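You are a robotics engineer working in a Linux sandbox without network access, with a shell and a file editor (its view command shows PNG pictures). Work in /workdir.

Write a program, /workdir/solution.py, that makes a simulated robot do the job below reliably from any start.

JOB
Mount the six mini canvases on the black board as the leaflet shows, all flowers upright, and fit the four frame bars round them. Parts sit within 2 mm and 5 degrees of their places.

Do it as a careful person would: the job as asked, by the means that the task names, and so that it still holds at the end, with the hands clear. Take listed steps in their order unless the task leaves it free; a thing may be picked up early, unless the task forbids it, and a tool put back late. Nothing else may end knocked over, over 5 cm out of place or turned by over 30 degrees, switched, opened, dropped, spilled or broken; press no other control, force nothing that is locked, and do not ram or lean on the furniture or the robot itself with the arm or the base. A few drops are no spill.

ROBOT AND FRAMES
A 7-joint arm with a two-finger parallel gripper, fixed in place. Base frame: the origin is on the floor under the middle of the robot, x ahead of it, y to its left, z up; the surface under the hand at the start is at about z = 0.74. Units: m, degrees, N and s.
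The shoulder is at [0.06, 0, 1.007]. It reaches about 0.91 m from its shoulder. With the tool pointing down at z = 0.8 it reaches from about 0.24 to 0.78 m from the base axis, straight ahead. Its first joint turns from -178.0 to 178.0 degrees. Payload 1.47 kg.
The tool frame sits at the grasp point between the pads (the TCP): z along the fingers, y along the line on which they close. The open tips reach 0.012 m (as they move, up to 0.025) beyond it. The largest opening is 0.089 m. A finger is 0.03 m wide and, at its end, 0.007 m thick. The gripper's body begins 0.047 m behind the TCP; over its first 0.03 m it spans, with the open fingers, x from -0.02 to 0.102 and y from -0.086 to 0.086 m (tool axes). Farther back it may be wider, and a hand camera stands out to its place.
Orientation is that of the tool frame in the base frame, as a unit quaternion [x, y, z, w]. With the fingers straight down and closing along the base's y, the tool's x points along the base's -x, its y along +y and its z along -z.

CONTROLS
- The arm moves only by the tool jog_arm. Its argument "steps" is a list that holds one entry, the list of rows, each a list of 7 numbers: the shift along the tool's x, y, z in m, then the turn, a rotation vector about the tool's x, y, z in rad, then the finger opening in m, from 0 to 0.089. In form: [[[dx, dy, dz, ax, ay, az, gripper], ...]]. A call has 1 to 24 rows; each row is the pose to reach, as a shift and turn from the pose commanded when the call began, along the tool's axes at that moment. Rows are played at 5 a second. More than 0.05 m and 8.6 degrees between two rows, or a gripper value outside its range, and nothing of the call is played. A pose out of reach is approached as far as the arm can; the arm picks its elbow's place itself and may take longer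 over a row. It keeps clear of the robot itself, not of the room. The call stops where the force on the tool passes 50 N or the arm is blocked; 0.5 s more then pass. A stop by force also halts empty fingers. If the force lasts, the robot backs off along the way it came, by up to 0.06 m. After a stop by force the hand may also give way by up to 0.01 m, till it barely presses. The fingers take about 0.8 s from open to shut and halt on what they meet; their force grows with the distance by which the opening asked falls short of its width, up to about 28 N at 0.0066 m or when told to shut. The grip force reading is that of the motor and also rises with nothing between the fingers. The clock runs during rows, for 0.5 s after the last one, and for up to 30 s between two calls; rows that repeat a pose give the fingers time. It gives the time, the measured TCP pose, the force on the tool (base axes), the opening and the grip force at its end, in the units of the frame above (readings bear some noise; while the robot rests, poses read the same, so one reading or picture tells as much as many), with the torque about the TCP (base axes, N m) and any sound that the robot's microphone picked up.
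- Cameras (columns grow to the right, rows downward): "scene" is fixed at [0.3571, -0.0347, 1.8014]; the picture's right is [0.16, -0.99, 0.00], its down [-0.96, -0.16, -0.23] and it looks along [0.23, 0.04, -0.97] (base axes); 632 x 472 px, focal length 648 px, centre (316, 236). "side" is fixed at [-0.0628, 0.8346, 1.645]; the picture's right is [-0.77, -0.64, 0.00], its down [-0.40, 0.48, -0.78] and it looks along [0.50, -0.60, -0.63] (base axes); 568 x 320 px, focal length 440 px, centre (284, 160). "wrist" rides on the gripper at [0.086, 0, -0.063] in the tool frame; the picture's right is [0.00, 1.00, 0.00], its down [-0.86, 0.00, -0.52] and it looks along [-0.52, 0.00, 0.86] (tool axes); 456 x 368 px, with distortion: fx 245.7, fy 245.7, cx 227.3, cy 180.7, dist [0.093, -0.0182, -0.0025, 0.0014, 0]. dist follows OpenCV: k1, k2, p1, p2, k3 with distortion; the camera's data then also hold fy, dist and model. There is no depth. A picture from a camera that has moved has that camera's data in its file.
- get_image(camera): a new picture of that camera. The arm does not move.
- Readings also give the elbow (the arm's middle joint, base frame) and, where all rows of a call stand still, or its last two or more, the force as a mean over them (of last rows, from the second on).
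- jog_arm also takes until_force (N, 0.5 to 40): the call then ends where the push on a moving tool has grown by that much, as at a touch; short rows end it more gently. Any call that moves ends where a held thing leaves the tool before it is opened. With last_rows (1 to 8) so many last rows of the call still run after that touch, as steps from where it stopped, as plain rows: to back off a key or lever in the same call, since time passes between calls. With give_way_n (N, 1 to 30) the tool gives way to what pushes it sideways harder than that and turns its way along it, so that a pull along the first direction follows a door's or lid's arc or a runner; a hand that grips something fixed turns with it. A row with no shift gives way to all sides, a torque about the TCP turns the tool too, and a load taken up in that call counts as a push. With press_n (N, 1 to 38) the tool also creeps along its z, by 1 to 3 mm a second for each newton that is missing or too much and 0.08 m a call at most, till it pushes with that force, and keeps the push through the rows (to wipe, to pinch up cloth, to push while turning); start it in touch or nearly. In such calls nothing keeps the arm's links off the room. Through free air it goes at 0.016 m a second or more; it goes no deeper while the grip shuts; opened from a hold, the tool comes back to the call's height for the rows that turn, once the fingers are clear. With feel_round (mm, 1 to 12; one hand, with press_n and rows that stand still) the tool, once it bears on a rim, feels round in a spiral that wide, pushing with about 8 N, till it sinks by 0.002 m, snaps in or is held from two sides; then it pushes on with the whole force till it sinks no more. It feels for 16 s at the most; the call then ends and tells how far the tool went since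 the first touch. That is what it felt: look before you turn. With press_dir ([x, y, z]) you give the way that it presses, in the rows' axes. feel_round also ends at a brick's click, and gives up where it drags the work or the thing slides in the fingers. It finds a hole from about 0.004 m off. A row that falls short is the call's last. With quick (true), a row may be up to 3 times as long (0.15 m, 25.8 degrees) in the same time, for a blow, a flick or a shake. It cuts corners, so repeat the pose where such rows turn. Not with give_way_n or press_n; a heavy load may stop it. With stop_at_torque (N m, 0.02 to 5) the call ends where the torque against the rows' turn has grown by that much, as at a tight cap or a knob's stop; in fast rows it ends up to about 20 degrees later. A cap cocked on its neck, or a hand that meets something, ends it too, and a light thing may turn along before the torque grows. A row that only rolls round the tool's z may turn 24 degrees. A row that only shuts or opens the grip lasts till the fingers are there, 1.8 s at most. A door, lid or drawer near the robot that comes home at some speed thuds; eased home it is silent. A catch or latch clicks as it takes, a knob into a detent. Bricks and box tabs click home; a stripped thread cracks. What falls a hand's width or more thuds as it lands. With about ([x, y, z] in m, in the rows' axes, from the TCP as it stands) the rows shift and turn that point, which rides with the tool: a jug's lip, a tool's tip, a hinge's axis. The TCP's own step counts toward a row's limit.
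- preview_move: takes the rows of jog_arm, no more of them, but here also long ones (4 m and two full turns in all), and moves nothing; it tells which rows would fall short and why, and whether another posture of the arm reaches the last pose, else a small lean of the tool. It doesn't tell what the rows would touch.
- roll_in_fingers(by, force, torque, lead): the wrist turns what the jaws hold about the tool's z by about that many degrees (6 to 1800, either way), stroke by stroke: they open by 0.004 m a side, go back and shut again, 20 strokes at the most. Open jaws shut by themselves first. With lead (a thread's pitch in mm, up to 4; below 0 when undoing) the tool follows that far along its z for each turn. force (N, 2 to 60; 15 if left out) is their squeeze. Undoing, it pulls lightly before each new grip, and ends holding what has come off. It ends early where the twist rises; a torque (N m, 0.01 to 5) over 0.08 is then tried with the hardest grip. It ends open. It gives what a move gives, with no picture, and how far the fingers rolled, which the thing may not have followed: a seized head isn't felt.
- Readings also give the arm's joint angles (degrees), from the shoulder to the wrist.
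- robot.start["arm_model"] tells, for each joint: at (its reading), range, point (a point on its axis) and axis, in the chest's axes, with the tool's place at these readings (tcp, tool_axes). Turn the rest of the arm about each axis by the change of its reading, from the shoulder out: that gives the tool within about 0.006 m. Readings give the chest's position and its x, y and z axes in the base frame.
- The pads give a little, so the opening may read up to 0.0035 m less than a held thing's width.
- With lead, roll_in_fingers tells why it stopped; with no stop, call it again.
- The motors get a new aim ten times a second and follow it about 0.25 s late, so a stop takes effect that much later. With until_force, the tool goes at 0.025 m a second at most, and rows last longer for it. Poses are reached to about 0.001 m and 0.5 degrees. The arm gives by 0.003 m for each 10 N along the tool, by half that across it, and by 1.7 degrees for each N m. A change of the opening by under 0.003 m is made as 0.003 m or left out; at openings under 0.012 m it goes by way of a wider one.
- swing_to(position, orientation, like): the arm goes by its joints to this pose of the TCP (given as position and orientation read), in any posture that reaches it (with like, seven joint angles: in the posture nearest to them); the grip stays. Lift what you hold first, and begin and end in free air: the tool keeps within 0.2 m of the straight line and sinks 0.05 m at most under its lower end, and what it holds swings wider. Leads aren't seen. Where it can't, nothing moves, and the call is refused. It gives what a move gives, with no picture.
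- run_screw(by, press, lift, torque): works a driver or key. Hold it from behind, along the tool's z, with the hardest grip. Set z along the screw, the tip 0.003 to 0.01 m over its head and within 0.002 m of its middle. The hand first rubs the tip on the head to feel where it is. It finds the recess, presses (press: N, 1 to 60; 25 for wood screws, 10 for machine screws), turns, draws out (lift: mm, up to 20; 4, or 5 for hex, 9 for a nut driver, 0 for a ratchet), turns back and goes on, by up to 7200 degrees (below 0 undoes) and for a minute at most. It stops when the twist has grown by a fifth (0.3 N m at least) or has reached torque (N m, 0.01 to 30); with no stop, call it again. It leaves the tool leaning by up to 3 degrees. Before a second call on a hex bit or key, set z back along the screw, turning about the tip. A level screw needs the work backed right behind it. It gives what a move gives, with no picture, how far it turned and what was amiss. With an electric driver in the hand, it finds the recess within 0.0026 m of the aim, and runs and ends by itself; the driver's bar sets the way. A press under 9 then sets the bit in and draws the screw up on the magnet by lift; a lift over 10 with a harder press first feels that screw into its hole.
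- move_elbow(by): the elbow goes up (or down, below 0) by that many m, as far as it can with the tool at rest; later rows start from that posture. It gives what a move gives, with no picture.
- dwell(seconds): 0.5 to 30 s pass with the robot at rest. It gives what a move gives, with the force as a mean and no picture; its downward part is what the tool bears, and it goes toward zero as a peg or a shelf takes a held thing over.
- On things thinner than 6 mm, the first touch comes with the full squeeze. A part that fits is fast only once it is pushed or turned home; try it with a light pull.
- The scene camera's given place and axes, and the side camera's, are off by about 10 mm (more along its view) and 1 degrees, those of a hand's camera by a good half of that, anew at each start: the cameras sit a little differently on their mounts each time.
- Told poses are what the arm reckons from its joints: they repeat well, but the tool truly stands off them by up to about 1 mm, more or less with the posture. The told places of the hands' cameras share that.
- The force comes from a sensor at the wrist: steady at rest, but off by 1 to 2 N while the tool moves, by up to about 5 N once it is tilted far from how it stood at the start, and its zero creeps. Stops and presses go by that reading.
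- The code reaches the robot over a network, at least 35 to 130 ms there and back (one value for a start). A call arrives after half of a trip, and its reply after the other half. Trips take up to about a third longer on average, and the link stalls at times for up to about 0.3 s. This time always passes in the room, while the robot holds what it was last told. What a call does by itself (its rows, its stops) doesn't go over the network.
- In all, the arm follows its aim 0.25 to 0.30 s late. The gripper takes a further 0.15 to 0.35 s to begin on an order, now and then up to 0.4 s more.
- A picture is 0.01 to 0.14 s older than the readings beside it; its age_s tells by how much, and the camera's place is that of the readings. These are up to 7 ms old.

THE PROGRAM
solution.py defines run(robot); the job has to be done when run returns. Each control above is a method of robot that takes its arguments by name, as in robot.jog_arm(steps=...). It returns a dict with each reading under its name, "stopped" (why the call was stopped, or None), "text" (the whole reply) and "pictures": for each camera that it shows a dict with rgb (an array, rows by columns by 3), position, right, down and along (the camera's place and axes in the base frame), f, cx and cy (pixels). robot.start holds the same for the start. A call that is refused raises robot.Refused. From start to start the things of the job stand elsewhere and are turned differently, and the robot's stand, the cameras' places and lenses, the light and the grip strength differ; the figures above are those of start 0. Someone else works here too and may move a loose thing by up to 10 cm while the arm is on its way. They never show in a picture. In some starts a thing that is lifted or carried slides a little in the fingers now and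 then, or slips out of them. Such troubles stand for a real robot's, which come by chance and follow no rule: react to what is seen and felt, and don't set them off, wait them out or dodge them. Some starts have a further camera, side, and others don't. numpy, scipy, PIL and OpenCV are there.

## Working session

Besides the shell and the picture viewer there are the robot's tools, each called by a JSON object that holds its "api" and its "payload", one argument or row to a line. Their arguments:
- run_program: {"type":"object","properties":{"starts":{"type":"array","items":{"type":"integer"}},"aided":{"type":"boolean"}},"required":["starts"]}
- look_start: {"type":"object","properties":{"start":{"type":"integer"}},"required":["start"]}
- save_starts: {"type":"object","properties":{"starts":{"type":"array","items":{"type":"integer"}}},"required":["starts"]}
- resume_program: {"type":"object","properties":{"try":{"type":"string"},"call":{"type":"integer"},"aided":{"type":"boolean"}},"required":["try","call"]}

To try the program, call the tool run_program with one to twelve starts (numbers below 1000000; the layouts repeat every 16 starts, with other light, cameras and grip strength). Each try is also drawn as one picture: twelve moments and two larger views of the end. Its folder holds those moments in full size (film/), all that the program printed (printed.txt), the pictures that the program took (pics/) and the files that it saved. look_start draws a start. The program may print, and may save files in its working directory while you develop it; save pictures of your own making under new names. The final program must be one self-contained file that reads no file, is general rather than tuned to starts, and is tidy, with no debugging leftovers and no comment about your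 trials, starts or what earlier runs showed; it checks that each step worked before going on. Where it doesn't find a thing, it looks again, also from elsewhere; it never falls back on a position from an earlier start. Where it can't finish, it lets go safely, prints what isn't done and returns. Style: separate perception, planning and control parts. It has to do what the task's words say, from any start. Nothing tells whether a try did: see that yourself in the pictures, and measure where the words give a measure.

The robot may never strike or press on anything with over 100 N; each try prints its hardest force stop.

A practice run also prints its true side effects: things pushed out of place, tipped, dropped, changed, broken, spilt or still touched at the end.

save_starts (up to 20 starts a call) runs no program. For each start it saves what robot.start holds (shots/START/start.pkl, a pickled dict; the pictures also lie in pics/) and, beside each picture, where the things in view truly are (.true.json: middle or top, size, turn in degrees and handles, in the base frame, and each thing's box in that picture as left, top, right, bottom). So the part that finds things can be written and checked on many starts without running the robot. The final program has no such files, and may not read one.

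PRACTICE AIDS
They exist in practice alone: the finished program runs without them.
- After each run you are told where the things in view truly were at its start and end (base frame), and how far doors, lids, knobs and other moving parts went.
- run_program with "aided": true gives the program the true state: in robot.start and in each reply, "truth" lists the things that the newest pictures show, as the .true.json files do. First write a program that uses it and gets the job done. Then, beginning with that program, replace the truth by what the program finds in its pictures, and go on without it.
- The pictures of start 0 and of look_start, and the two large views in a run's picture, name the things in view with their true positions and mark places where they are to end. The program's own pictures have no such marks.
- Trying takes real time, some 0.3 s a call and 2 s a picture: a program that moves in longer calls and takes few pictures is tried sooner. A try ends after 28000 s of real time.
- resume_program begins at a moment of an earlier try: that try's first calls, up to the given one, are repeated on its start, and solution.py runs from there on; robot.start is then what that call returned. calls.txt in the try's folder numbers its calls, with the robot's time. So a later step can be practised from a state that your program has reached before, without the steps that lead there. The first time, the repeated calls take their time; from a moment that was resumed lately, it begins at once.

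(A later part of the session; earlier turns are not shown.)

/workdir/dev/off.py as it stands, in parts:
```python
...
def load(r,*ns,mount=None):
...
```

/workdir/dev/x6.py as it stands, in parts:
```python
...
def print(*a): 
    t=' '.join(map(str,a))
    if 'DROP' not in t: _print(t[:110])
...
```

```bash
cd /workdir; grep -n "^topple\|^pick\|TROUBLE\|DROP\|^park\|^drag\|^survey\|confirm" runs/024_start5/log.txt | grep -v "TROUBLE align" | cut -c1-140 | tail -90
```

```text
6:survey call 20 pic 8
21:pick call 39 pic 17 blue
25:   DROP blue (653.6 67.0 822.6 y-1.5 t179.7)
27:  TROUBLE insert the arm fell short (DROP)
33:topple call 65 pic 22 blue
36:park call 100 pic 38 blue
37:pick call 100 pic 38 blue
40:   DROP blue (513.2 142.8 834.3 y-24.4 t176.8)
41:  TROUBLE set_down the arm fell short (DROP)
42:  TROUBLE park the arm fell short (DROP)
43:  TROUBLE topple the arm fell short (DROP)
49:topple call 127 pic 43 blue
50:pick call 141 pic 50 blue
56:pick call 172 pic 53 blue
67:   confirm blue True [0.4 0.5 1.7] [ 0.1  0.2 -0. ] [-0.2  0.1  0.9  0.2  0.2]
71:pick call 207 pic 59 teal
83:   confirm teal True [0.1 0.4 2. ] [ 0.4  0.3 -0.2] [-0.7 -0.3  1.   0.1  0.3]
87:pick call 240 pic 67 green
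99:   confirm green True [-0.1  0.4  1.1] [ 0.1  0.3 -0.3] [0.2 0.3 1.  0.1 0.4]
103:pick call 271 pic 73 pink
115:   confirm pink True [0.  0.4 1.7] [-0.2  0.2  0.3] [ 0.1 -0.6  0.8 -0.1  0.3]
119:pick call 303 pic 79 orange
131:   confirm orange True [-0.1  0.6  1.9] [-0.2  0.4 -0.1] [ 0.  -0.4  0.9 -0.4  0.4]
135:pick call 336 pic 85 yellow
139:   DROP yellow (508.4 264.8 830.9 y-83.8 t179.4)
141:  TROUBLE insert the arm fell short (DROP)
147:pick call 360 pic 90 yellow
151:   DROP yellow (521.4 199.1 832.0 y-71.2 t171.9)
153:  TROUBLE insert the arm fell short (DROP)
158:pick call 388 pic 95 yellow
162:   DROP yellow (558.2 69.5 832.8 y-36.5 t171.8)
164:  TROUBLE insert the arm fell short (DROP)
171:   confirm yellow False
172:pick call 410 pic 100 yellow
176:   DROP yellow (562.9 52.6 834.9 y-37.5 t172.2)
178:  TROUBLE insert the arm fell short (DROP)
185:   confirm yellow False
186:pick call 436 pic 105 yellow
199:  TROUBLE insert the arm fell short (stopped in row 1: the held thing left the tool)
205:   confirm yellow True [0.1 0.1 0.4] [-1.1 -0.1  0.3] [-0.8 -0.6 -0.2 -0.1  0.8]
210:   confirm blue True [0.1 0.1 1.2] [-0.1  1.2 -0. ] [-0.9  0.6  0.4  0.5  1.2]
211:   confirm teal True [-0.1 -0.2  1.4] [ 0.1 -0.3 -0.2] [-0.8  0.8  0.6  0.4  0.3]
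212:   confirm green True [-0.3  0.4  0.6] [-0.4 -0.8  0.1] [-0.9  1.  -0.1  0.6  0.9]
213:   confirm pink True [0.7 0.2 1.7] [-1.2  0.7 -0.2] [-0.8  0.1  0.8  0.4  1.3]
214:   confirm orange True [-0.1 -0.   1.9] [-0.9  0.5  0. ] [-0.6 -0.1  1.  -0.4  0.9]
215:   confirm yellow True [-0.2  0.4  1.3] [-0.7 -0.6  0.2] [-0.9  0.   0.4 -0.2  0.8]
219:pick call 472 pic 117 long
223:   DROP long (693.2 -43.1 845.6 y64.7 t179.7)
225:  TROUBLE insert the arm fell short (DROP)
230:pick call 494 pic 120 long
234:   DROP long (505.7 42.7 834.7 y88.5 t172.0)
236:  TROUBLE insert the arm fell short (DROP)
241:topple call 517 pic 123 long
246:park call 551 pic 140 short
247:pick call 551 pic 140 short
255:topple call 577 pic 145 long
256:pick call 591 pic 152 long
258:   DROP long (561.3 319.3 845.3 y106.0 t140.6)
259:  TROUBLE topple the arm fell short (DROP)
264:topple call 610 pic 155 long
268:pick call 626 pic 163 long
271:  TROUBLE topple the arm fell short (stopped in row 6: the held thing left the tool)
276:topple call 644 pic 166 long
280:pick call 661 pic 174 long
282:   DROP long (498.7 391.2 837.5 y122.9 t137.0)
283:  TROUBLE topple the arm fell short (DROP)
289:topple call 681 pic 177 long
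293:pick call 698 pic 185 long
295:   DROP long (468.2 185.6 817.1 y0.7 t125.1)
296:  TROUBLE topple the arm fell short (DROP)
301:topple call 717 pic 188 long
305:pick call 734 pic 196 long
307:   DROP long (485.8 359.6 839.7 y-42.8 t142.1)
308:  TROUBLE topple the arm fell short (DROP)
314:topple call 759 pic 199 long
315:pick call 773 pic 206 long
321:topple call 800 pic 209 long
325:pick call 817 pic 217 long
331:pick call 844 pic 220 long
337:  TROUBLE insert the arm fell short (stopped in row 1: the held thing left the tool)
342:topple call 861 pic 223 long
346:pick call 878 pic 231 long
```

```bash
cd /workdir; grep -n "confirm\|^pick\|DROP \|release\|^topple\|^park\|^drag\|stop " runs/024_start7/log.txt | cut -c1-150 | sed -n 1,100p
```

```text
22:pick call 39 pic 17 blue
26:   DROP blue (703.6 67.7 823.5 y-3.8 t179.6)
34:   confirm blue False
35:pick call 61 pic 20 blue
44:   stop 85 stopped in row 8: the force on the tool changed by as much as was asked; the commanded pos [704.   68.8 784.4] [0.8 0.  0.8]
45:   at release [0.11 0.14 1.02] F [ 1.9 -0.1  3. ]
47:   confirm blue True [-0.3  0.2  1.6] [ 0.3  0.5 -0.1] [-0.6  1.1  0.6  0.3  0.6]
51:pick call 94 pic 26 teal
60:   at release [0.21 0.52 1.47] F [1.4 0.2 3. ]
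62:   confirm teal True [0.2 0.5 1.9] [0.4 0.1 0.5] [-0.6  1.6  0.6 -0.1  0.3]
66:pick call 127 pic 32 green
75:   at release [0.01 0.62 1.19] F [-1.5 -0.1  3.8]
77:   confirm green True [-0.2  0.4  1.4] [0.  0.5 0.2] [-0.3  1.1  0.6 -0.4  0.4]
81:pick call 160 pic 38 pink
85:   DROP pink (642.4 128.0 826.8 y0.5 t179.8)
93:   confirm pink False
94:pick call 180 pic 41 pink
103:   stop 203 stopped in row 8: the force on the tool changed by as much as was asked; the commanded pos [618.1  74.  784.8] [ 0.6 -0.3  0.9]
104:   at release [-0.17  1.4   1.49] F [ 1.2 -0.5  3.6]
106:   confirm pink True [0.2 0.1 1.5] [0.2 0.5 0.1] [-0.8  0.9  0.3 -0.5  0.6]
110:pick call 212 pic 47 orange
114:   DROP orange (610.7 189.9 831.0 y86.9 t179.6)
121:pick call 235 pic 50 orange
130:   stop 259 stopped in row 8: the force on the tool changed by as much as was asked; the commanded pos [609.9   8.1 787.1] [-0.5 -0.4  0.5]
131:   at release [0.37 0.68 1.41] F [-0.7 -0.5  4.9]
133:   confirm orange True [0.2 0.7 2.2] [-0.  -0.  -0.3] [-0.4  1.3  1.   0.1  0.1]
137:pick call 268 pic 56 yellow
141:   DROP yellow (570.1 255.0 830.9 y-3.4 t179.2)
149:pick call 294 pic 61 yellow
158:   at release [-0.21  0.88  0.54] F [ 0.8 -0.2  3.8]
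160:   confirm yellow True [-0.2  0.1  1.4] [-0.1 -0.2 -0.1] [-0.   1.1  0.6  0.3  0.2]
165:   confirm blue True [-0.1 -0.2  0.3] [-0.1  1.2 -0. ] [-1.3  1.4 -0.9  0.3  1.2]
166:   confirm teal True [-0.1 -0.2  0.9] [-0.2 -0.4  0.1] [-1.5  1.6 -0.2  0.4  0.4]
167:   confirm green True [-0.1  0.4  0.1] [-0.2 -1.   0.4] [-1.1  1.7 -1.  -0.3  1.1]
168:   confirm pink True [-0.  -0.1  1. ] [-1.   0.6 -0. ] [-1.   0.9 -0.3  0.3  1.1]
169:   confirm orange True [-0.2 -0.1  1.5] [-0.8  0.2  0. ] [-1.3  1.2  0.2  0.4  0.8]
170:   confirm yellow True [-0.3 -0.1  1.2] [-1.3 -0.4 -0. ] [-0.5  1.4 -0.1  0.3  1.3]
174:pick call 334 pic 71 long
178:   DROP long (575.0 -55.1 846.0 y-81.7 t179.8)
186:pick call 357 pic 76 long
190:   DROP long (609.2 -59.3 845.9 y55.2 t179.5)
199:pick call 386 pic 83 long
205:pick call 397 pic 87 long
209:   DROP long (596.6 -41.0 854.4 y59.7 t152.4)
217:topple call 420 pic 92 long
221:pick call 436 pic 100 long
223:   DROP long (515.7 29.0 842.4 y46.6 t175.1)
231:   confirm long False
232:topple call 460 pic 105 long
236:pick call 476 pic 113 long
238:   DROP long (531.8 142.5 846.6 y-41.6 t168.4)
245:   confirm long False
246:topple call 498 pic 116 long
250:pick call 514 pic 124 long
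252:   DROP long (474.7 183.3 839.9 y17.4 t131.5)
258:topple call 537 pic 127 long
262:pick call 554 pic 135 long
264:   DROP long (510.1 308.0 839.3 y139.1 t146.4)
271:topple call 577 pic 138 long
275:pick call 594 pic 146 long
277:   stop 613 stopped in row 7: the force on the tool changed by as much as was asked; the commanded pos [484.  418.2 775.5] [-2.1  0.7  0.3]
282:pick call 624 pic 149 long
291:   stop 651 stopped in row 8: the force on the tool changed by as much as was asked; the commanded pos [557.2 -21.  794.5] [-0.5  0.5  0.8]
292:   at release [ 0.09 -0.22  0.24] F [-1.4  0.3  3.7]
294:   confirm long True [-0.  -0.1  0.7] [0.  0.5 0. ] [-1.   1.1  0.8  0.4  0.7]
311:topple call 693 pic 171 long
315:pick call 709 pic 179 long
317:   DROP long (508.5 24.5 837.1 y-86.7 t163.9)
323:topple call 733 pic 182 long
328:park call 767 pic 199 long
329:pick call 767 pic 199 long
332:   stop 781 stopped in row 12: the force on the tool changed by as much as was asked; the commanded po [472.  130.2 768.8] [-0.6  0.4  0.5]
336:topple call 788 pic 202 long
340:pick call 805 pic 210 long
342:   stop 824 stopped in row 8: the force on the tool changed by as much as was asked; the commanded pos [478.6 414.5 775.4] [-1.8  0.7  0. ]
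347:pick call 836 pic 213 long
356:   at release [-0.23  0.43 -0.36] F [-1.9 -0.3  3.5]
358:   confirm long True [ 0.1 -0.2  1. ] [ 0.   0.7 -0.1] [-0.7  1.7  1.   0.3  0.9]
362:pick call 869 pic 219 short
371:   at release [ 0.01 -0.01  0.07] F [-1.6 -0.1  4.1]
373:   confirm short True [-0.  -0.2  1. ] [ 0.  -0.5  0.1] [-0.4  1.6  0.5  0.3  0.4]
377:pick call 894 pic 225 short
386:   at release [0.64 0.44 0.51] F [-2.1 -0.8  4.7]
388:   confirm short True [0.7 0.3 1.8] [-0.   0.2  0.3] [-1.2  0.5  0.9 -0.3  0.2]
393:   confirm blue True [-0.3  0.3  0.8] [ 0.2  1.8 -0.1] [-1.4  1.9 -1.   0.4  1.8]
394:   confirm teal True [-0.   0.1  1.3] [0.3 0.1 0.5] [-1.5  1.7 -0.6 -0.   0.4]
395:   confirm green True [-0.1  0.5  0.6] [-0.1 -1.2 -0. ] [-1.1  1.8 -1.2  0.5  1.2]
396:   confirm pink False [0.2 1.8 5.5] [   0.3 -179.   -15.5] [   4.3    1.5   -0.3 -179.3  158.1]
397:   confirm pink False [ 0.5 -0.7  2.7] [ -1.  178.9   0.5] [   1.8    1.3   -3.2 -178.8  166.9]
398:   confirm orange True [-0.4  0.1  1.3] [-0.3  0.8 -0.1] [-1.4  1.3 -0.5  0.4  0.8]
399:   confirm yellow True [-0.2 -0.3  1.1] [-1.4 -1.1 -0.4] [-0.8  1.2 -0.8  0.1  1.7]
400:   confirm long True [-0.   0.3 -0.7] [0.1 0.2 0.1] [-1.7  1.2 -2.1  0.6  0.2]
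401:   confirm long True [ 0.4 -0.  -0.4] [ 0.  -0.1 -0.2] [-0.8  2.  -1.7  0.3  0.1]
402:   confirm short True [ 0.  -0.3  0.3] [ 0.2 -0.4  0. ] [-0.3  1.8 -1.   0.6  0.4]
403:   confirm short True [ 0.3 -0.1  0.2] [0.1 0.2 0.3] [-1.5  0.9 -1.1 -0.1  0.2]
408:   confirm pink False [0.1 0.6 4.8] [  -1.4 -179.4   -2.7] [  3.2   1.   -0.8 179.7 166.1]
409:drag call 953 pic 244 pink
410:   stop 959 stopped in row 6: the force on the tool passed its limit at 50 N (the readings are from af [608.2  75.1 799.3] [-1.1 -0.1  0.8]
415:   confirm pink False [ 0.1 -0.9  6.1] [ 9.9 -0.1 -0.1] [-0.5  1.   0.5  0.4 -0. ]
416:drag call 979 pic 253 pink
```

```bash
cd /workdir/dev; cat > tt.py <<'E'
import sys,glob,pickle,numpy as np
run,name=sys.argv[1:3]; last=None
for f in sorted(glob.glob(f'/workdir/runs/{run}/p*.pkl')):
    d=pickle.load(open(f,'rb'))
    for t in d['truth'] or []:
        if t['name'].startswith(name) and 'yaw' in t and 'towel' not in t['name']:
            v=np.r_[np.array(t['centre'])*1000,t['yaw'],t['tilt']]
            if last is None or np.abs(v-last).max()>1.2: print(f.split('/')[-1],t['name'],v.round(1)); last=v
E
python3 tt.py 024_start7 pink | tail -12
```

```text
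p001_.pkl pink mini canvas [661. 180. 753. 104.   0.]
p039_examine.pkl pink mini canvas [642. 134. 760. 167.  10.]
p042_align.pkl pink mini canvas [620.  73. 804. -93.   1.]
p043_align.pkl pink mini canvas [617.  73. 778. -93.   0.]
p044_insert.pkl pink mini canvas [619.  73. 765. -93.   0.]
p101_examine.pkl pink mini canvas [616.  74. 770. -94.  13.]
p114_examine.pkl pink mini canvas [615.  74. 770. -93.  15.]
p125_examine.pkl pink mini canvas [615.  73. 769. -94.  12.]
p244_examine.pkl pink mini canvas [617.  73. 769. -94.  10.]
p253_examine.pkl pink mini canvas [620.  74. 765. -94.   0.]
```

```bash
cd /workdir; cat src/20_perception.py
```

```text
# ======================================================================================
# Perception: pictures and edge fitting
# ======================================================================================

NO_SOLIDS = np.zeros((0, Prism.MOST_FACES, 4))
Pieces = collections.namedtuple('Pieces', 'points pixels normals weights paints is_rim')
Fit = collections.namedtuple('Fit', 'pose score support')


def to_hsv(rgb):
    return cv2.cvtColor(np.ascontiguousarray(np.maximum(rgb, 0), np.float32), cv2.COLOR_RGB2HSV)


def likeness(hsv, paint):
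    """How well colours pass as a paint, from 0 to 1."""
    hue, tolerance, fails, passes = np.moveaxis(np.asarray(paint, np.float32), -1, 0)
    return np.exp(-(wrap(hsv[..., 0] - hue) / tolerance) ** 4) * ramp(hsv[..., 1], fails, passes)


def contrast_features(rgb):
    """Channels in which changes of colour count more than changes of shade."""
    red, green, blue = np.moveaxis(np.log(np.maximum(rgb, 0) + 0.07), -1, 0)
    return np.stack([red - green, 0.7 * (blue - green), 0.2 * (red + green + blue)], -1)


def sample(image, pixels):
    grid = pixels.reshape(len(pixels), -1, 2).astype(np.float32)
    values = cv2.remap(image, grid[..., 0], grid[..., 1], cv2.INTER_LINEAR, borderMode=cv2.BORDER_REPLICATE)
    return values.reshape(pixels.shape[:-1] + image.shape[2:])


class Camera:
    """The wrist camera: its lens, its colour balance and its place on the tool."""

    def __init__(self, shot, tool):
        self.focal = np.array([shot['f'], shot.get('fy', shot['f'])])
        self.centre = np.array([shot['cx'], shot['cy']])
        self.distortion = np.array(shot.get('dist', np.zeros(5)), float)
        self.size = np.array(shot['rgb'].shape[1::-1])
        axes = Rotation.from_matrix(np.column_stack([shot['right'], shot['down'], shot['along']])).as_matrix()
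        self.mount = invert(tool) @ pose(axes, shot['position'])
        self.mount_doubt = 0.010
        rgb = shot['rgb'].astype(np.float32) / 255
        hue, saturation, value = np.moveaxis(to_hsv(rgb), -1, 0)
        table = (hue > 15) & (hue < 70) & (saturation > 0.12) & (saturation < 0.5) & (value > 0.3)
        self.balance = TABLE_COLOUR / np.median(rgb[table], 0) if table.mean() > 0.05 else np.ones(3)

    def project(self, points):
        depth = np.maximum(points[..., 2], 1e-3)
        x, y = np.clip(points[..., 0] / depth, -1.4, 1.4), np.clip(points[..., 1] / depth, -1.4, 1.4)
        k1, k2, p1, p2, k3 = self.distortion
        r2 = x * x + y * y
        radial = 1 + r2 * (k1 + r2 * (k2 + r2 * k3))
        return np.stack([x * radial + 2 * p1 * x * y + p2 * (r2 + 2 * x * x),
                         y * radial + p1 * (r2 + 2 * y * y) + 2 * p2 * x * y], -1) * self.focal + self.centre

    def covers(self, pixels, border):
        return ((pixels >= border) & (pixels <= self.size - 1 - border)).all(-1)


class Picture:
    """A wrist picture, with the tool's pose and opening at the time."""

    def __init__(self, shot, camera, tool, opening):
        self.camera, self.tool, self.opening = camera, tool, opening
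        self.rgb = (shot['rgb'] * camera.balance / 255).astype(np.float32)
        self.hsv = to_hsv(cv2.GaussianBlur(self.rgb, (0, 0), 0.7))
        self.fingers = np.array([prism.planes for prism in finger_prisms(opening)])
        smooth = cv2.GaussianBlur(contrast_features(self.rgb), (0, 0), 0.9)
        dy, dx = np.gradient(smooth, axis=(0, 1))
        self.gradients = np.stack([(dx * dx).sum(2), (dx * dy).sum(2), (dy * dy).sum(2)], -1)

    @property
    def eye(self):
        return self.tool @ self.camera.mount

    def pixels(self, points):
        return self.camera.project(carry(invert(self.eye), points))

    def sees(self, points, solids=NO_SOLIDS, border=3):
        """Which points are in the picture and behind neither a finger nor one of the solids."""
        to_eye = invert(self.eye)
        local = carry(to_eye, points)
        seen = self.camera.covers(self.camera.project(local), border) & (local[:, 2] > 0.02)
        fingers = carry_planes(invert(self.camera.mount), self.fingers)
        seen[seen] = ~shadowed(local[seen], fingers, self.camera.mount_doubt)
        if len(solids):
            seen[seen] = ~shadowed(local[seen], carry_planes(to_eye, solids), 0.001)
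        return seen

    def pieces(self, shape, place, solids, border=4):
        """The pieces of a shape's edges that this picture should show."""
        to_eye = invert(self.eye) @ place
        eye = invert(to_eye)[:3, 3]
        above = shape.faces[..., :3] @ eye - shape.faces[..., 3]
        facing = (above > 0).sum(1)
        weights = np.where(facing == 2, shape.weights[:, 1], shape.weights[:, 0]) * (facing > 0)
        middles = shape.points.mean(1)
        face_pixels = above * shape.spans * self.camera.focal[0] / ((middles - eye) ** 2).sum(1)[:, None]
        weights = weights * np.where(((face_pixels > 0.6) & (face_pixels < 2.5)).any(1), 0.3, 1.0)
        keep = np.nonzero(weights > 0)[0]
        for end in (0, -1):
            keep = keep[self.sees(carry(place, shape.points[keep, end]), solids, border)]
        if len(shape.planes) > 1:
            keep = keep[~shadowed(carry(to_eye, middles[keep]), carry_planes(to_eye, shape.planes), -0.0003)]
        pixels = self.camera.project(carry(to_eye, shape.points[keep]))
        run = pixels[:, -1] - pixels[:, 0]
        length = np.linalg.norm(run, axis=1) + 1e-9
        normals = run[:, ::-1] * [1, -1] / length[:, None]
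        inward = self.camera.project(carry(to_eye, middles[keep] - 1e-4 * shape.faces[keep, :, :3].sum(1)))
        outward = ((inward - self.camera.project(carry(to_eye, middles[keep]))) * normals).sum(1) < 0
        return Pieces(middles[keep], pixels, np.where(outward[:, None], normals, -normals),
                      weights[keep] * np.minimum(length / 6, 1), shape.paints[keep], facing[keep] == 1)

    def edge_offsets(self, pieces, reach):
        """How many pixels along its normal each piece's edge lies, and how clear that edge is."""
        step, side = 0.5, 5
        offsets = np.arange(-round(reach / step) - side, round(reach / step) + side + 1) * step
        rows = np.arange(len(pieces.points))
        lines = pieces.pixels[:, :, None] + pieces.normals[:, None, None] * offsets[:, None]
        profile = sample(self.rgb, lines).mean(1)
        slope = np.linalg.norm(gaussian_filter1d(contrast_features(profile), 1.7, 1, 1, mode='nearest'), axis=2) / step
        like = gaussian_filter1d(likeness(to_hsv(profile), pieces.paints[:, None]), 1.5, 1, mode='nearest')
        inside, outside = np.roll(like, 4, 1), np.roll(like, -4, 1)
        rim = np.where(pieces.is_rim[:, None], 1 - 0.5 * outside, 0.4 + 0.4 * outside)
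        clarity = slope * (0.3 + 0.7 * inside) * rim
        peaks = (slope >= np.roll(slope, 1, 1)) & (slope >= np.roll(slope, -1, 1)) & (np.abs(offsets) <= reach)
        best = np.argmax(np.sqrt(clarity) * peaks * np.exp(-0.5 * (offsets / reach) ** 2), 1)
        found = peaks[rows, best]
        best = np.clip(best, side, len(offsets) - 1 - side)
        jump = profile[rows, best + 4] - profile[rows, best - 4]
        rise = gaussian_filter1d((profile * jump[:, None]).sum(2), 1.3, 1, 1, mode='nearest')
        top = best + np.argmax(rise[rows[:, None], best[:, None] + np.arange(-2, 3)], 1) - 2
        before, at, after = (rise[rows, top + k] for k in (-1, 0, 1))
        fine = np.clip((before - after) / np.minimum(2 * (before - 2 * at + after), -1e-12), -0.5, 0.5)
        return offsets[top] + fine * step, clarity[rows, best] * found

    def edge_evidence(self, pieces, places):
        """For many poses at once: how much of an edge there is under the pieces."""
        to_eye = invert(self.eye) @ places
        local = np.einsum('pij,nj->pni', to_eye[:, :3, :3], pieces.points) + to_eye[:, None, :3, 3]
        xx, xy, yy = np.moveaxis(sample(self.gradients, self.camera.project(local)), -1, 0)
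        nx, ny = pieces.normals.T
        across = np.maximum(xx * nx * nx + 2 * xy * nx * ny + yy * ny * ny, 0)
        edge = np.maximum(np.sqrt(across) - 1.5 * np.sqrt(np.maximum(xx + yy - across, 0)), 0)
        return (edge / (edge + 0.04) - 0.3) @ pieces.weights


def match_edges(picture, shape, place, solids, reach):
    """Pairs a shape's pieces with edges; gives the pieces, the lines they belong on, and the trust in each."""
    pieces = picture.pieces(shape, place, solids)
    if not len(pieces.points):
        return pieces, np.zeros(0), np.zeros(0)
    offsets, clarity = picture.edge_offsets(pieces, reach)
    lines = (pieces.pixels.mean(1) * pieces.normals).sum(1) + offsets
    return pieces, lines, ramp(clarity, 0.010, 0.035)


def edge_errors(camera, to_eye, match):
    pieces, lines, _ = match
    return (camera.project(carry(to_eye, pieces.points)) * pieces.normals).sum(1) - lines


def robust_solve(errors, weights, guess, sigma, scale):
    """Minimises weighted pixel errors, discounting those beyond the scale, with a prior about zero."""
    for _ in range(3):
        now = errors(guess)
        slopes = np.array([errors(guess + 1e-6 * unit) - now for unit in np.eye(len(guess))]).T / 1e-6
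        trust = weights / (1 + (now / scale) ** 2) / (1.5 * scale) ** 2
        normal = slopes.T @ (slopes * trust[:, None]) + np.diag(sigma ** -2.0)
        guess = guess - np.linalg.solve(normal, slopes.T @ (trust * now) + guess / sigma ** 2)
    return guess


def rate(shape, place, pictures, solids=NO_SOLIDS):
    """Scores a pose by the edges that bear it out against those that are missing."""
    borne, total = 0.0, 1e-9
    for picture in pictures:
        match = match_edges(picture, shape, place, solids, 2.0)
        errors = edge_errors(picture.camera, invert(picture.eye) @ place, match)
        borne += (match[0].weights * match[2] * ramp(np.abs(errors), 1.8, 0.7)).sum()
        total += match[0].weights.sum()
    return Fit(place, 2 * borne - total, borne / total if total > 4 else 0.0)


def fit(shape, start, pictures, sigma, solids=NO_SOLIDS, reaches=(5, 3, 2, 1.5), prior=None):
    """Moves a shape from its start until its edges lie on those in the pictures."""
    prior = start if prior is None else prior
    step = untwist(invert(prior) @ start)
    views = [invert(picture.eye) @ prior for picture in pictures]
    camera = pictures[0].camera
    for reach in reaches:
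        matches = [match_edges(picture, shape, prior @ twist(step), solids, reach) for picture in pictures]
        weights = np.concatenate([match[0].weights * match[2] for match in matches])

        def errors(guess):
            moved = twist(guess)
            return np.concatenate([edge_errors(camera, view @ moved, match) for view, match in zip(views, matches)])

        step = robust_solve(errors, weights, step, sigma, reach / 3)
    return rate(shape, prior @ twist(step), pictures, solids)


def sweep(shape, start, steps, pictures, solids=NO_SOLIDS, only=None):
    """Tries many small moves of a shape; gives the poses and their evidence, the best first."""
    moves = np.tile(np.eye(4), (len(steps), 1, 1))
    moves[:, :3, :3], moves[:, :3, 3] = Rotation.from_rotvec(steps[:, 3:]).as_matrix(), steps[:, :3]
    places = start @ moves
    evidence = np.zeros(len(places))
    for picture in pictures:
        pieces = picture.pieces(shape, start, solids)
        if only is not None:
            pieces = Pieces(*(values[only(pieces.points)] for values in pieces))
        if len(pieces.points):
            evidence += picture.edge_evidence(pieces, places)
    order = np.argsort(-evidence)
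    return places[order], evidence[order]


def steps_of(x=(0,), y=(0,), z=(0,), roll=(0,), pitch=(0,), yaw=(0,)):
    """Every combination of these shifts in millimetres and turns in degrees."""
    return np.array(list(itertools.product(x, y, z, roll, pitch, yaw)), float) * spread(1, 1, 1, 1, 1, 1)


def distinct(places, count, distance=0.003, angle=3.0):
    """The first few poses that differ from each other."""
    chosen = []
    for place in places[:200]:
        if not any(is_near(place, other, distance, angle) for other in chosen):
            chosen.append(place)
            if len(chosen) == count:
                break
    return chosen


def track(shape, start, pictures, sigma, solids, steps):
    """Fits a shape from where it was, and from the best of the steps round that place if it may have moved."""
    fits = [fit(shape, start, pictures, sigma, solids)]
    if fits[0].support < 0.9:
        starts = distinct(sweep(shape, start, steps, pictures, solids)[0], 3)
        fits += [fit(shape, place, pictures, sigma, solids) for place in starts]
    return best_of(fits)


def best_of(fits):
    return max(fits, key=lambda found: found.score, default=Fit(None, -np.inf, 0.0))


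def calibrate(pictures, sightings):
    """Finds the camera's true mount from pictures of the board; gives the board's pose.

    A sighting is the board's pose in one picture's camera frame.
    """
    camera = pictures[0].camera
    told = camera.mount
    board = level(pictures[-1].eye @ sightings[-1])
    sigma = np.r_[spread(8, 8, 8, 1, 1, 1), spread(30, 30, 15, 0.2, 0.2, 5),
                  np.tile(spread(0.2, 0.2, 0.2, 0.06, 0.06, 0.06), len(pictures))]

    def views(guess):
        mount, place = told @ twist(guess[:6]), board @ twist(guess[6:12])
        return [invert(picture.tool @ twist(slack) @ mount) @ place
                for picture, slack in zip(pictures, guess[12:].reshape(-1, 6))]

    guess = np.zeros(len(sigma))
    matches = [match_edges(picture, BARE_BOARD, picture.eye @ sighting, NO_SOLIDS, 1.5)
               for picture, sighting in zip(pictures, sightings)]
    weights = np.concatenate([match[0].weights * match[2] for match in matches])

    def errors(values):
        return np.concatenate([edge_errors(camera, view, match) for view, match in zip(views(values), matches)])

    for scale in (10.0, 2.0, 0.5):
        guess = robust_solve(errors, weights, guess, sigma, scale)
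    slack = np.abs(guess[12:].reshape(-1, 6)[:, :3]).max()
    misfit = np.average(np.minimum(np.abs(errors(guess)), 2), weights=weights + 1e-9)
    return told @ twist(guess[:6]), board @ twist(guess[6:12]), slack < 0.0012 and misfit < 0.6
```

```bash
cd /workdir; cat src/30_detection.py; cat dev/build.py dev/ed.py dev/mkresume.py
```

```text
# ======================================================================================
# Perception: finding things
# ======================================================================================

RESTING = spread(20, 20, 8, 8, 8, 20)
ON_TABLE = spread(20, 20, 0.7, 0.15, 0.15, 10)
FREE = spread(30, 30, 15, 2, 2, 10)
BETWEEN_PADS = spread(4, 1, 2, 0.3, 3, 1)
ON_BLOCK = spread(2, 2, 3, 6, 6, 2)
ON_DOWELS = spread(0.7, 1, 3, 0.3, 2, 1)
SURE = 0.86


class Plan:
    """A picture redrawn as seen from straight above, true for things at one height."""

    def __init__(self, picture, height, cell, radius=0.42):
        eye = picture.eye
        drop = eye[2, 3] - height
        self.cell, self.height, self.picture = cell, height, picture
        middle = eye[:2, 3] + eye[:2, 2] * drop / max(-eye[2, 2], 0.3)
        steps = np.arange(-1, 1, cell / min(radius, 1.2 * drop)) * min(radius, 1.2 * drop)
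        self.points = np.stack(np.broadcast_arrays(middle[0] + steps, middle[1] + steps[:, None], height), -1)
        self.hsv = to_hsv(sample(picture.rgb, picture.pixels(self.points)))
        coarse = self.points[::3, ::3]
        seen = picture.sees(coarse.reshape(-1, 3)).reshape(coarse.shape[:2])
        self.seen = np.kron(seen, np.ones((3, 3), np.float32))[:len(steps), :len(steps)]

    def stamp(self, half_size, yaw, draw):
        """A filter kernel: draw(x, y) gives its values in the frame of a thing turned by yaw."""
        steps = np.arange(-round(half_size / self.cell), round(half_size / self.cell) + 1) * self.cell
        x, y = np.meshgrid(steps, steps)
        c, s = np.cos(np.radians(yaw)), np.sin(np.radians(yaw))
        return draw(c * x + s * y, c * y - s * x).astype(np.float32)

    def search(self, evidence, half_size, yaws, draw, count, least, spacing):
        """The best places for a pattern, as (score, pose); what isn't in sight counts as nothing."""
        evidence = (evidence * self.seen).astype(np.float32)
        scores = []
        for yaw in yaws:
            kernel = self.stamp(half_size, yaw, draw)
            kernel = np.where(kernel > 0, kernel / kernel[kernel > 0].sum(), kernel / -kernel[kernel < 0].sum())
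            scores.append(cv2.filter2D(evidence, -1, kernel, borderType=cv2.BORDER_CONSTANT))
        turned, best = np.argmax(scores, 0), np.max(scores, 0)
        found = []
        while len(found) < count and best.max() > least:
            cell = np.unravel_index(np.argmax(best), best.shape)
            place = shift(*self.points[cell]) @ turn('z', yaws[turned[cell]])
            found.append((best[cell], place))
            best[(np.abs(carry(invert(place), self.points)[..., :2]) < spacing).all(-1)] = -1
        return found


def within(x, y, length, width):
    return (np.abs(x) < length / 2) & (np.abs(y) < width / 2)


def at_height(place, eye, height):
    """A pose slid along the line of sight to another height."""
    ray = place[:3, 3] - eye[:3, 3]
    return shift(*ray * (height - place[2, 3]) / ray[2]) @ place


def paint_share(pictures, points, paint, solids=NO_SOLIDS, least_seen=0.4):
    """How well the points show a paint in the picture that shows it best."""
    shares = [0.0]
    for picture in pictures:
        seen = picture.sees(points, solids)
        if seen.mean() > least_seen:
            shares.append(likeness(sample(picture.hsv, picture.pixels(points[seen])[None]), paint).mean())
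    return max(shares)


def board_pattern(x, y):
    bright = np.any([within(x - cx, y - cy, 0.022, 0.042) for cx, cy in CELLS.values()], 0)
    covered = np.any([within(x - cx, y - cy, 0.052, 0.072) for cx, cy in CELLS.values()], 0)
    around = within(x, y, SLAB[0] + 0.03, SLAB[1] + 0.03) & ~within(x, y, SLAB[0] + 0.008, SLAB[1] + 0.008)
    return 1.0 * (within(x, y, 0.206, 0.180) & ~covered) - bright - 0.6 * around


def find_board(pictures, shape, table, sigma, solids=NO_SOLIDS, like=0.0):
    """The board's pose; of its two like ways round, the one with a heading nearest to `like`."""
    fits = []
    for picture in pictures:
        plan = Plan(picture, table + SLAB[2] + 0.006, 0.003)
        bright = np.percentile(plan.hsv[..., 2][plan.seen > 0], 85)
        dark = ramp(plan.hsv[..., 2] / bright, 0.65, 0.42) * ramp(plan.hsv[..., 1], 0.45, 0.25)
        for _, place in plan.search(dark, 0.18, np.arange(0, 180, 4), board_pattern, 2, 0.2, (0.04, 0.04)):
            place = at_height(place, picture.eye, table + SLAB[2])
            if abs(wrap(heading(place) - like)) > 90:
                place = place @ turn('z', 180)
            steps = steps_of(range(-8, 9, 2), range(-8, 9, 2), yaw=range(-4, 5))
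            start = sweep(shape, place, steps, [picture], solids)[0][0]
            fits.append(fit(shape, start, [picture], sigma, solids, reaches=(8, 5, 3, 2, 1.5)))
    return best_of(found for found in fits if found.support > 0.55)


def canvas_pattern(x, y):
    face = within(x, y, 0.046, 0.066) & ~within(x, y, 0.020, 0.034)
    return 1.0 * face - (within(x, y, 0.076, 0.096) & ~within(x, y, 0.060, 0.080))


def blob_pattern(x, y):
    radius = np.hypot(x, y)
    return np.where(radius < 0.05, np.exp(-0.5 * (radius / 0.02) ** 2), -1.0 * (np.abs(radius - 0.07) < 0.008))


def crest_marks(picture, colour, place, solids):
    """For the +y and the -y half of a canvas's +z face: how white a crest stands out, and how painted its spot is.

    The crest is compared with the paint beyond and beside it, so that glare cancels out. None if out of sight.
    """
    def patch(x, y, width):
        return lattice(x + np.linspace(-0.5, 0.5, 8) * width, y + np.linspace(-0.002, 0.002, 4), [CANVAS[2] / 2])

    patches = np.array([patch(0, 0.016, 0.014), patch(0, 0.026, 0.014), patch(-0.0195, 0.015, 0.003),
                        patch(0.0195, 0.015, 0.003)])
    points = carry(place, np.concatenate([patches, patches * [1, -1, 1]]))
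    sight = carry(invert(place), picture.eye[:3, 3])
    if sight[2] < 0.25 * np.linalg.norm(sight) or picture.sees(points.reshape(-1, 3), solids).mean() <= 0.85:
        return None
    pixels = picture.pixels(points)
    white = np.median(sample(picture.rgb, pixels).min(2), 1).reshape(2, 4)
    return white[:, 0] - white[:, 1:].mean(1), likeness(sample(picture.hsv, pixels[::4]), PAINTS[colour]).mean(1)


def canvas_way_round(canvas, pictures, solids):
    """A canvas's pose with y towards its blossom and z out of its picture; its back is painted all over."""
    for place in sorted((canvas.pose, canvas.pose @ turn('y', 180)), key=lean):
        marks = list(filter(None, (crest_marks(picture, canvas.kind, place, solids) for picture in pictures)))
        if any(painted.min() - crest.max() > 0.25 for crest, painted in marks):
            return place @ turn('y', 180)
        if marks:
            return place @ turn('z', 180 * (sum(crest[0] - crest[1] for crest, _ in marks) < -0.12))
    return canvas.pose


def canvas_starts(colour, pictures, table, tilts):
    """Rough poses for a canvas that lies at one of these gentle tilts."""
    guesses = []
    for picture in pictures:
        plan = Plan(picture, table + MAT + CANVAS[2] - 0.003, 0.002)
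        guesses += [(score, place, picture.eye) for score, place in plan.search(
            likeness(plan.hsv, PAINTS[colour]), 0.062, np.arange(0, 180, 10), canvas_pattern, 2, 0.2, (0.02, 0.02))]
    return [at_height(place, eye, table + top) @ tilt @ shift(z=-CANVAS[2] / 2)
            for _, place, eye in sorted(guesses, key=lambda guess: -guess[0])[:3]
            for top in (0.017, 0.029, 0.041) for tilt in tilts]


def steep_canvas_starts(colour, pictures, table):
    """Rough poses for a canvas that leans steeply or stands on an edge."""
    guesses = []
    for picture in pictures:
        plan = Plan(picture, table + 0.03, 0.002)
        guesses += [(score, place, picture.eye) for score, place in plan.search(
            likeness(plan.hsv, PAINTS[colour]), 0.08, [0], blob_pattern, 1, 0.15, (0.02, 0.02))]
    turns = [turn('z', yaw) @ turn(axis, angle)
             for yaw in range(0, 180, 15) for axis in 'xy' for angle in (-70, -50, 50, 70, 90)]
    return [at_height(place, eye, table + base + np.abs(turned[2, :3]) @ CANVAS / 2) @ turned
            for _, place, eye in sorted(guesses, key=lambda guess: -guess[0])[:2]
            for base in (0.003, 0.014) for turned in turns]


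def find_canvas(colour, pictures, table, solids, hints=()):
    """The canvas of one colour, lying flat, leaning on something or standing on an edge; or None."""
    shape, paint = SHAPES[colour], PAINTS[colour]
    face = lattice(np.linspace(-0.022, 0.022, 8), np.linspace(-0.032, 0.032, 10), [CANVAS[2] / 2])
    steps = steps_of(np.arange(-6, 7, 1.5), np.arange(-6, 7, 1.5), (-4, 0, 4), yaw=np.arange(-7.5, 8, 2.5))

    def best_fit(starts, least=0.5):
        fits = [fit(shape, start, pictures, RESTING, solids) for start in starts]
        return best_of(found for found in fits if found.support > least and found.pose[2, 3] > table + 0.003
                       and paint_share(pictures, carry(found.pose, face), paint, solids) > 0.25)

    def swept(starts, steps):
        sweeps = sorted((sweep(shape, start, steps, pictures, solids) for start in starts), key=lambda out: -out[1][0])
        return distinct([places[0] for places, _ in sweeps], 10)

    best = best_fit(hints)
    for tilts in ([np.eye(4)], [turn(axis, angle) for axis in 'xy' for angle in (-33, -22, -11, 11, 22, 33)]):
        if best.support < SURE:
            best = best_of([best, best_fit(swept(canvas_starts(colour, pictures, table, tilts), steps))])
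    if best.support < 0.75:
        steps = steps_of(*[np.arange(-6, 7, 2)] * 3)
        best = best_of([best, best_fit(swept(steep_canvas_starts(colour, pictures, table), steps), 0.7)])
    return None if best.pose is None else Part(colour, best.pose, best.support)


def bar_pattern(x, y):
    return 1.0 * within(x, y, 0.19, 0.012) - (within(x, y, 0.29, 0.05) & ~within(x, y, 0.25, 0.028))


def identify_bar(start, pictures, solids):
    """Fits each kind of bar, mitred either way, along the line of a pose; gives pairs of kind and fit."""
    options = []
    for kind, flip in itertools.product(BAR_LENGTH, (0, 180)):
        places, evidence = sweep(SHAPES[kind], start @ turn('z', flip), steps_of(np.arange(-45, 46, 1.0)),
                                 pictures, solids, lambda points: np.abs(points[:, 0]) > 0.085)
        options.append((evidence[0], kind, places[0]))
    return [(kind, fit(SHAPES[kind], place, pictures, RESTING, solids, (4, 2, 1.5)))
            for _, kind, place in sorted(options, key=lambda option: -option[0])[:3]]


def bar_fits(line, picture, pictures, table, solids):
    """Fits bars to a streak of wood seen in one picture: standing or lying first, then leaning."""
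    fits = []
    steps = steps_of(y=np.arange(-10, 11, 1.25), z=(-4, 0, 4), pitch=range(-12, 13, 4), yaw=np.arange(-3, 3.1, 0.6))
    for rolls in ((0, 90), (22, 45, 68, -22, -45, -68)):
        swept = {}
        for roll, top in itertools.product(rolls, (0.021, 0.033, 0.045, 0.057)):
            rolled = turn('x', roll)
            half = np.abs(rolled[2, 1:3]) @ (BAR_WIDTH, BAR_HEIGHT) / 2
            if top > 2 * half - 0.002:
                start = at_height(line, picture.eye, table + top) @ shift(z=-half) @ rolled
                places, evidence = sweep(SHAPES['short'], start, (steps.reshape(-1, 3) @ rolled[:3, :3]).reshape(-1, 6),
                                         pictures, solids, lambda points: np.abs(points[:, 0]) < 0.075)
                swept[evidence[0]] = places[0]
        for start in distinct([swept[evidence] for evidence in sorted(swept, reverse=True)], 3):
            start = fit(SHAPES['short'], start, pictures, spread(0.1, 10, 10, 8, 8, 8), solids, (3, 2)).pose
            fits += identify_bar(start, pictures, solids)
            if max(found.support for _, found in fits) >= SURE:
                return fits
        if len(pictures) > 4:
            break
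    return fits


def is_plausible_bar(kind, found, pictures, table, solids):
    lowest = carry(found.pose, SHAPES[kind].wire)[:, 2].min()
    upper = found.pose[:3, 3] + np.outer(np.linspace(-0.08, 0.08, 30), found.pose[:3, 0]) + [0, 0, 0.008]
    return (found.support > 0.5 and table - 0.004 < lowest < table + 0.05
            and paint_share(pictures, upper, PAINTS['bar'], solids) > 0.5)


def find_bars(pictures, table, solids, known):
    """Fits bars to the streaks of wood in the pictures, apart from those at the known poses."""
    fits, lines, settled = [], [], list(known)
    for picture in pictures:
        plan = Plan(picture, table + MAT + BAR_HEIGHT - 0.004, 0.0025)
        wood = likeness(plan.hsv, PAINTS['bar'])
        if (wood * plan.seen).sum() > 100:
            bright = np.percentile(plan.hsv[..., 2][wood * plan.seen > 0.5], 85)
            wood = wood * ramp(plan.hsv[..., 2] / bright, 0.25, 0.8)
            lines += [(score, place, picture) for score, place in
                      plan.search(wood, 0.148, np.arange(0, 180, 3), bar_pattern, 6, 0.3, (0.12, 0.014))]
    for _, line, picture in sorted(lines, key=lambda entry: -entry[0]):
        tips = carry(line, [(-0.05, 0, 0), (0.05, 0, 0)])
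        if any((np.abs(carry(invert(place), tips)) < (0.13, 0.014, 0.03)).all() for place in settled):
            continue
        new = bar_fits(line, picture, pictures, table, solids)
        settled += [found.pose for _, found in new if found.support > 0.8]
        fits += new
    return fits


def hole_darkness(bar, pictures, solids):
    """For the bar's -z and +z face: how dark it is at the dowel holes, or None if it wasn't seen."""
    ring = np.array([(0, 0, 0), (-0.009, 0, 0), (0.009, 0, 0)])
    signs = []
    for face in (-1, 1):
        darkness = []
        for picture, end in itertools.product(pictures, (-1, 1)):
            points = carry(bar.pose, ring + (end * HOLE_OFFSET[bar.kind], 0, face * BAR_HEIGHT / 2))
            sight = picture.eye[:3, 3] - points[0]
            width = face * sight @ bar.pose[:3, 2] * 0.007 * picture.camera.focal[0] / (sight @ sight)
            if width > 3.6 and picture.sees(points, solids).all():
                value = sample(picture.hsv, picture.pixels(points)[None])[0, :, 2]
                darkness.append(1 - value[0] / value[1:].min())
        signs.append(np.mean(darkness) if darkness else None)
    return signs


def right_way_round(part, pictures, solids):
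    """Of the two poses in which a part has the same outline, the one that fits its blossom or its holes."""
    if not is_bar(part.kind):
        return canvas_way_round(part, pictures, solids)
    under, over = (0.0 if dark is None else dark - 0.25 for dark in hole_darkness(part, pictures, solids))
    return part.pose @ turn('y', 180 * (over > under))


def find_seated(part, place, pictures, solids):
    """Fits a part at its seat: right down in it, or hung up on one side."""
    sigma, tilts = (ON_DOWELS, {'y': 3}) if is_bar(part.kind) else (ON_BLOCK, {'x': 6, 'y': 9})
    starts = [place] + [place @ shift(z=0.003) @ turn(axis, side * tilts[axis]) for axis in tilts for side in (-1, 1)]
    return best_of(fit(part.shape, start, pictures, sigma, solids, (3, 2, 1.5), place) for start in starts)


def find_held(part, picture):
    """Fits a part in the fingers, where it may have slid or swung between the pads."""
    in_tool = invert(picture.tool) @ part.pose
    pads = picture.tool @ shift(z=tip_reach(picture.opening) - 0.005)
    shape = part.shape.placed(invert(pads) @ picture.tool @ in_tool)
    steps = steps_of(np.arange(-16, 17, 2), z=np.arange(-4, 13, 2), pitch=np.arange(-21, 22, 3))
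    found = track(shape, pads, [picture], BETWEEN_PADS, NO_SOLIDS, steps)
    return found._replace(pose=found.pose @ invert(pads) @ part.pose)


def mat_edge_pattern(x, y):
    return 1.0 * within(x - 0.05, y, 0.094, 0.08) - within(x + 0.03, y, 0.054, 0.08)


def find_mat_edges(pictures, table):
    """Clear stretches along the edges of the mats, as poses on top of them with x pointing inwards."""
    edges = []
    for picture in pictures:
        plan = Plan(picture, table + MAT, 0.004)
        mat = likeness(plan.hsv, PAINTS['mat']) * ramp(plan.hsv[..., 1], 0.45, 0.35)
        bare = likeness(plan.hsv, PAINTS['table'])
        edges += [place for _, place in
                  plan.search(mat - bare, 0.11, np.arange(0, 360, 6), mat_edge_pattern, 16, 1.6, (0.03, 0.025))]
    return edges


def find_leaflet(pictures, table):
    """The middle of the leaflet's front foot edge (x along it, y towards its back), or None.

    That edge is the longest straight line with bare table before it and white paper behind.
    """
    foot = [np.zeros((0, 2))]
    for picture in pictures:
        plan = Plan(picture, table + 0.002, 0.003)
        seen = plan.seen > 0
        bright = np.percentile(plan.hsv[..., 2][seen], 60)
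        paper = seen & (plan.hsv[..., 1] < 0.16) & (plan.hsv[..., 2] > 0.75 * bright)
        paper &= likeness(plan.hsv, PAINTS['mat']) < 0.5
        bare = seen & (likeness(plan.hsv, PAINTS['table']) > 0.5) & ~paper
        foot.append(plan.points[paper & np.roll(bare, 3, 1) & np.roll(bare, 6, 1) & ~np.roll(paper, 2, 1)][:, :2])
    foot = np.vstack(foot)
    best = (0.26, None)
    for yaw in np.arange(-130.0, -50.0, 0.5):
        local = foot @ turn('z', yaw)[:2, :2]
        cells = np.unique(np.round(local / 0.008), axis=0) * 0.008
        for front, count in zip(*np.unique(cells[:, 1], return_counts=True)):
            if count * 0.008 > best[0]:
                middle = np.median(cells[cells[:, 1] == front, 0])
                best = (count * 0.008, turn('z', yaw) @ shift(middle, front, table))
    return best[1]


import glob,sys,os
root=os.path.dirname(os.path.dirname(os.path.abspath(__file__)))
s=''.join(open(f).read() for f in sorted(glob.glob(root+'/src/*.py')))
open(root+'/dev/prog.py','w').write(s)
if len(sys.argv)>1:
    for f in sys.argv[1:]:
        if f!='final': s+='\n\n'+open(f).read()
    open(root+'/solution.py','w').write(s.rstrip()+'\n')
def sub(p,*pairs):
    p='/workdir/'+p; s=open(p).read()
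    for a,b in pairs:
        assert s.count(a)==1,(p,a,s.count(a))
        s=s.replace(a,b)
    open(p,'w').write(s)
def cut(p,a,b):
    s=open('/workdir/'+p).read(); i=s.index(a); return s[i:s.index(b,i)] if b else s[i:]
K,P,D,S,L,C,J=['src/'+x+'.py' for x in '10_kit 20_perception 30_detection 35_scene 40_planning 50_control 60_job'.split()]
# mkresume.py RUN PIC -> xr.py (restores the job's state at that picture); prints the call to resume at
import sys,pickle,glob,base64
d=pickle.load(open(glob.glob(f'/workdir/runs/{sys.argv[1]}/p{int(sys.argv[2]):03d}_*.pkl')[0],'rb'))
blob=base64.b64encode(pickle.dumps({k:d[k] for k in('mount','balance','state')})).decode()
open('xr.py','w').write(f'''
import base64
def prepare(s):
    d=pickle.loads(base64.b64decode("{blob}")); st=d['state']; sc=s.scene
    s.arm.look(); c=s.arm.camera; c.mount,c.balance,c.mount_doubt=d['mount'],d['balance'],.003
    sc.board,sc.table,sc.leaflet=st['board'],st['table'],st['leaflet']
    for kind,T,seat,held in st['parts']:
        q=Part(kind,T); q.seat=None if seat is None else SEATS[kind][seat]; sc.parts.append(q)
    s.survey=lambda *a: delattr(s,'survey')
Job.prepare=prepare
''')
print('call',d['call'])
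```

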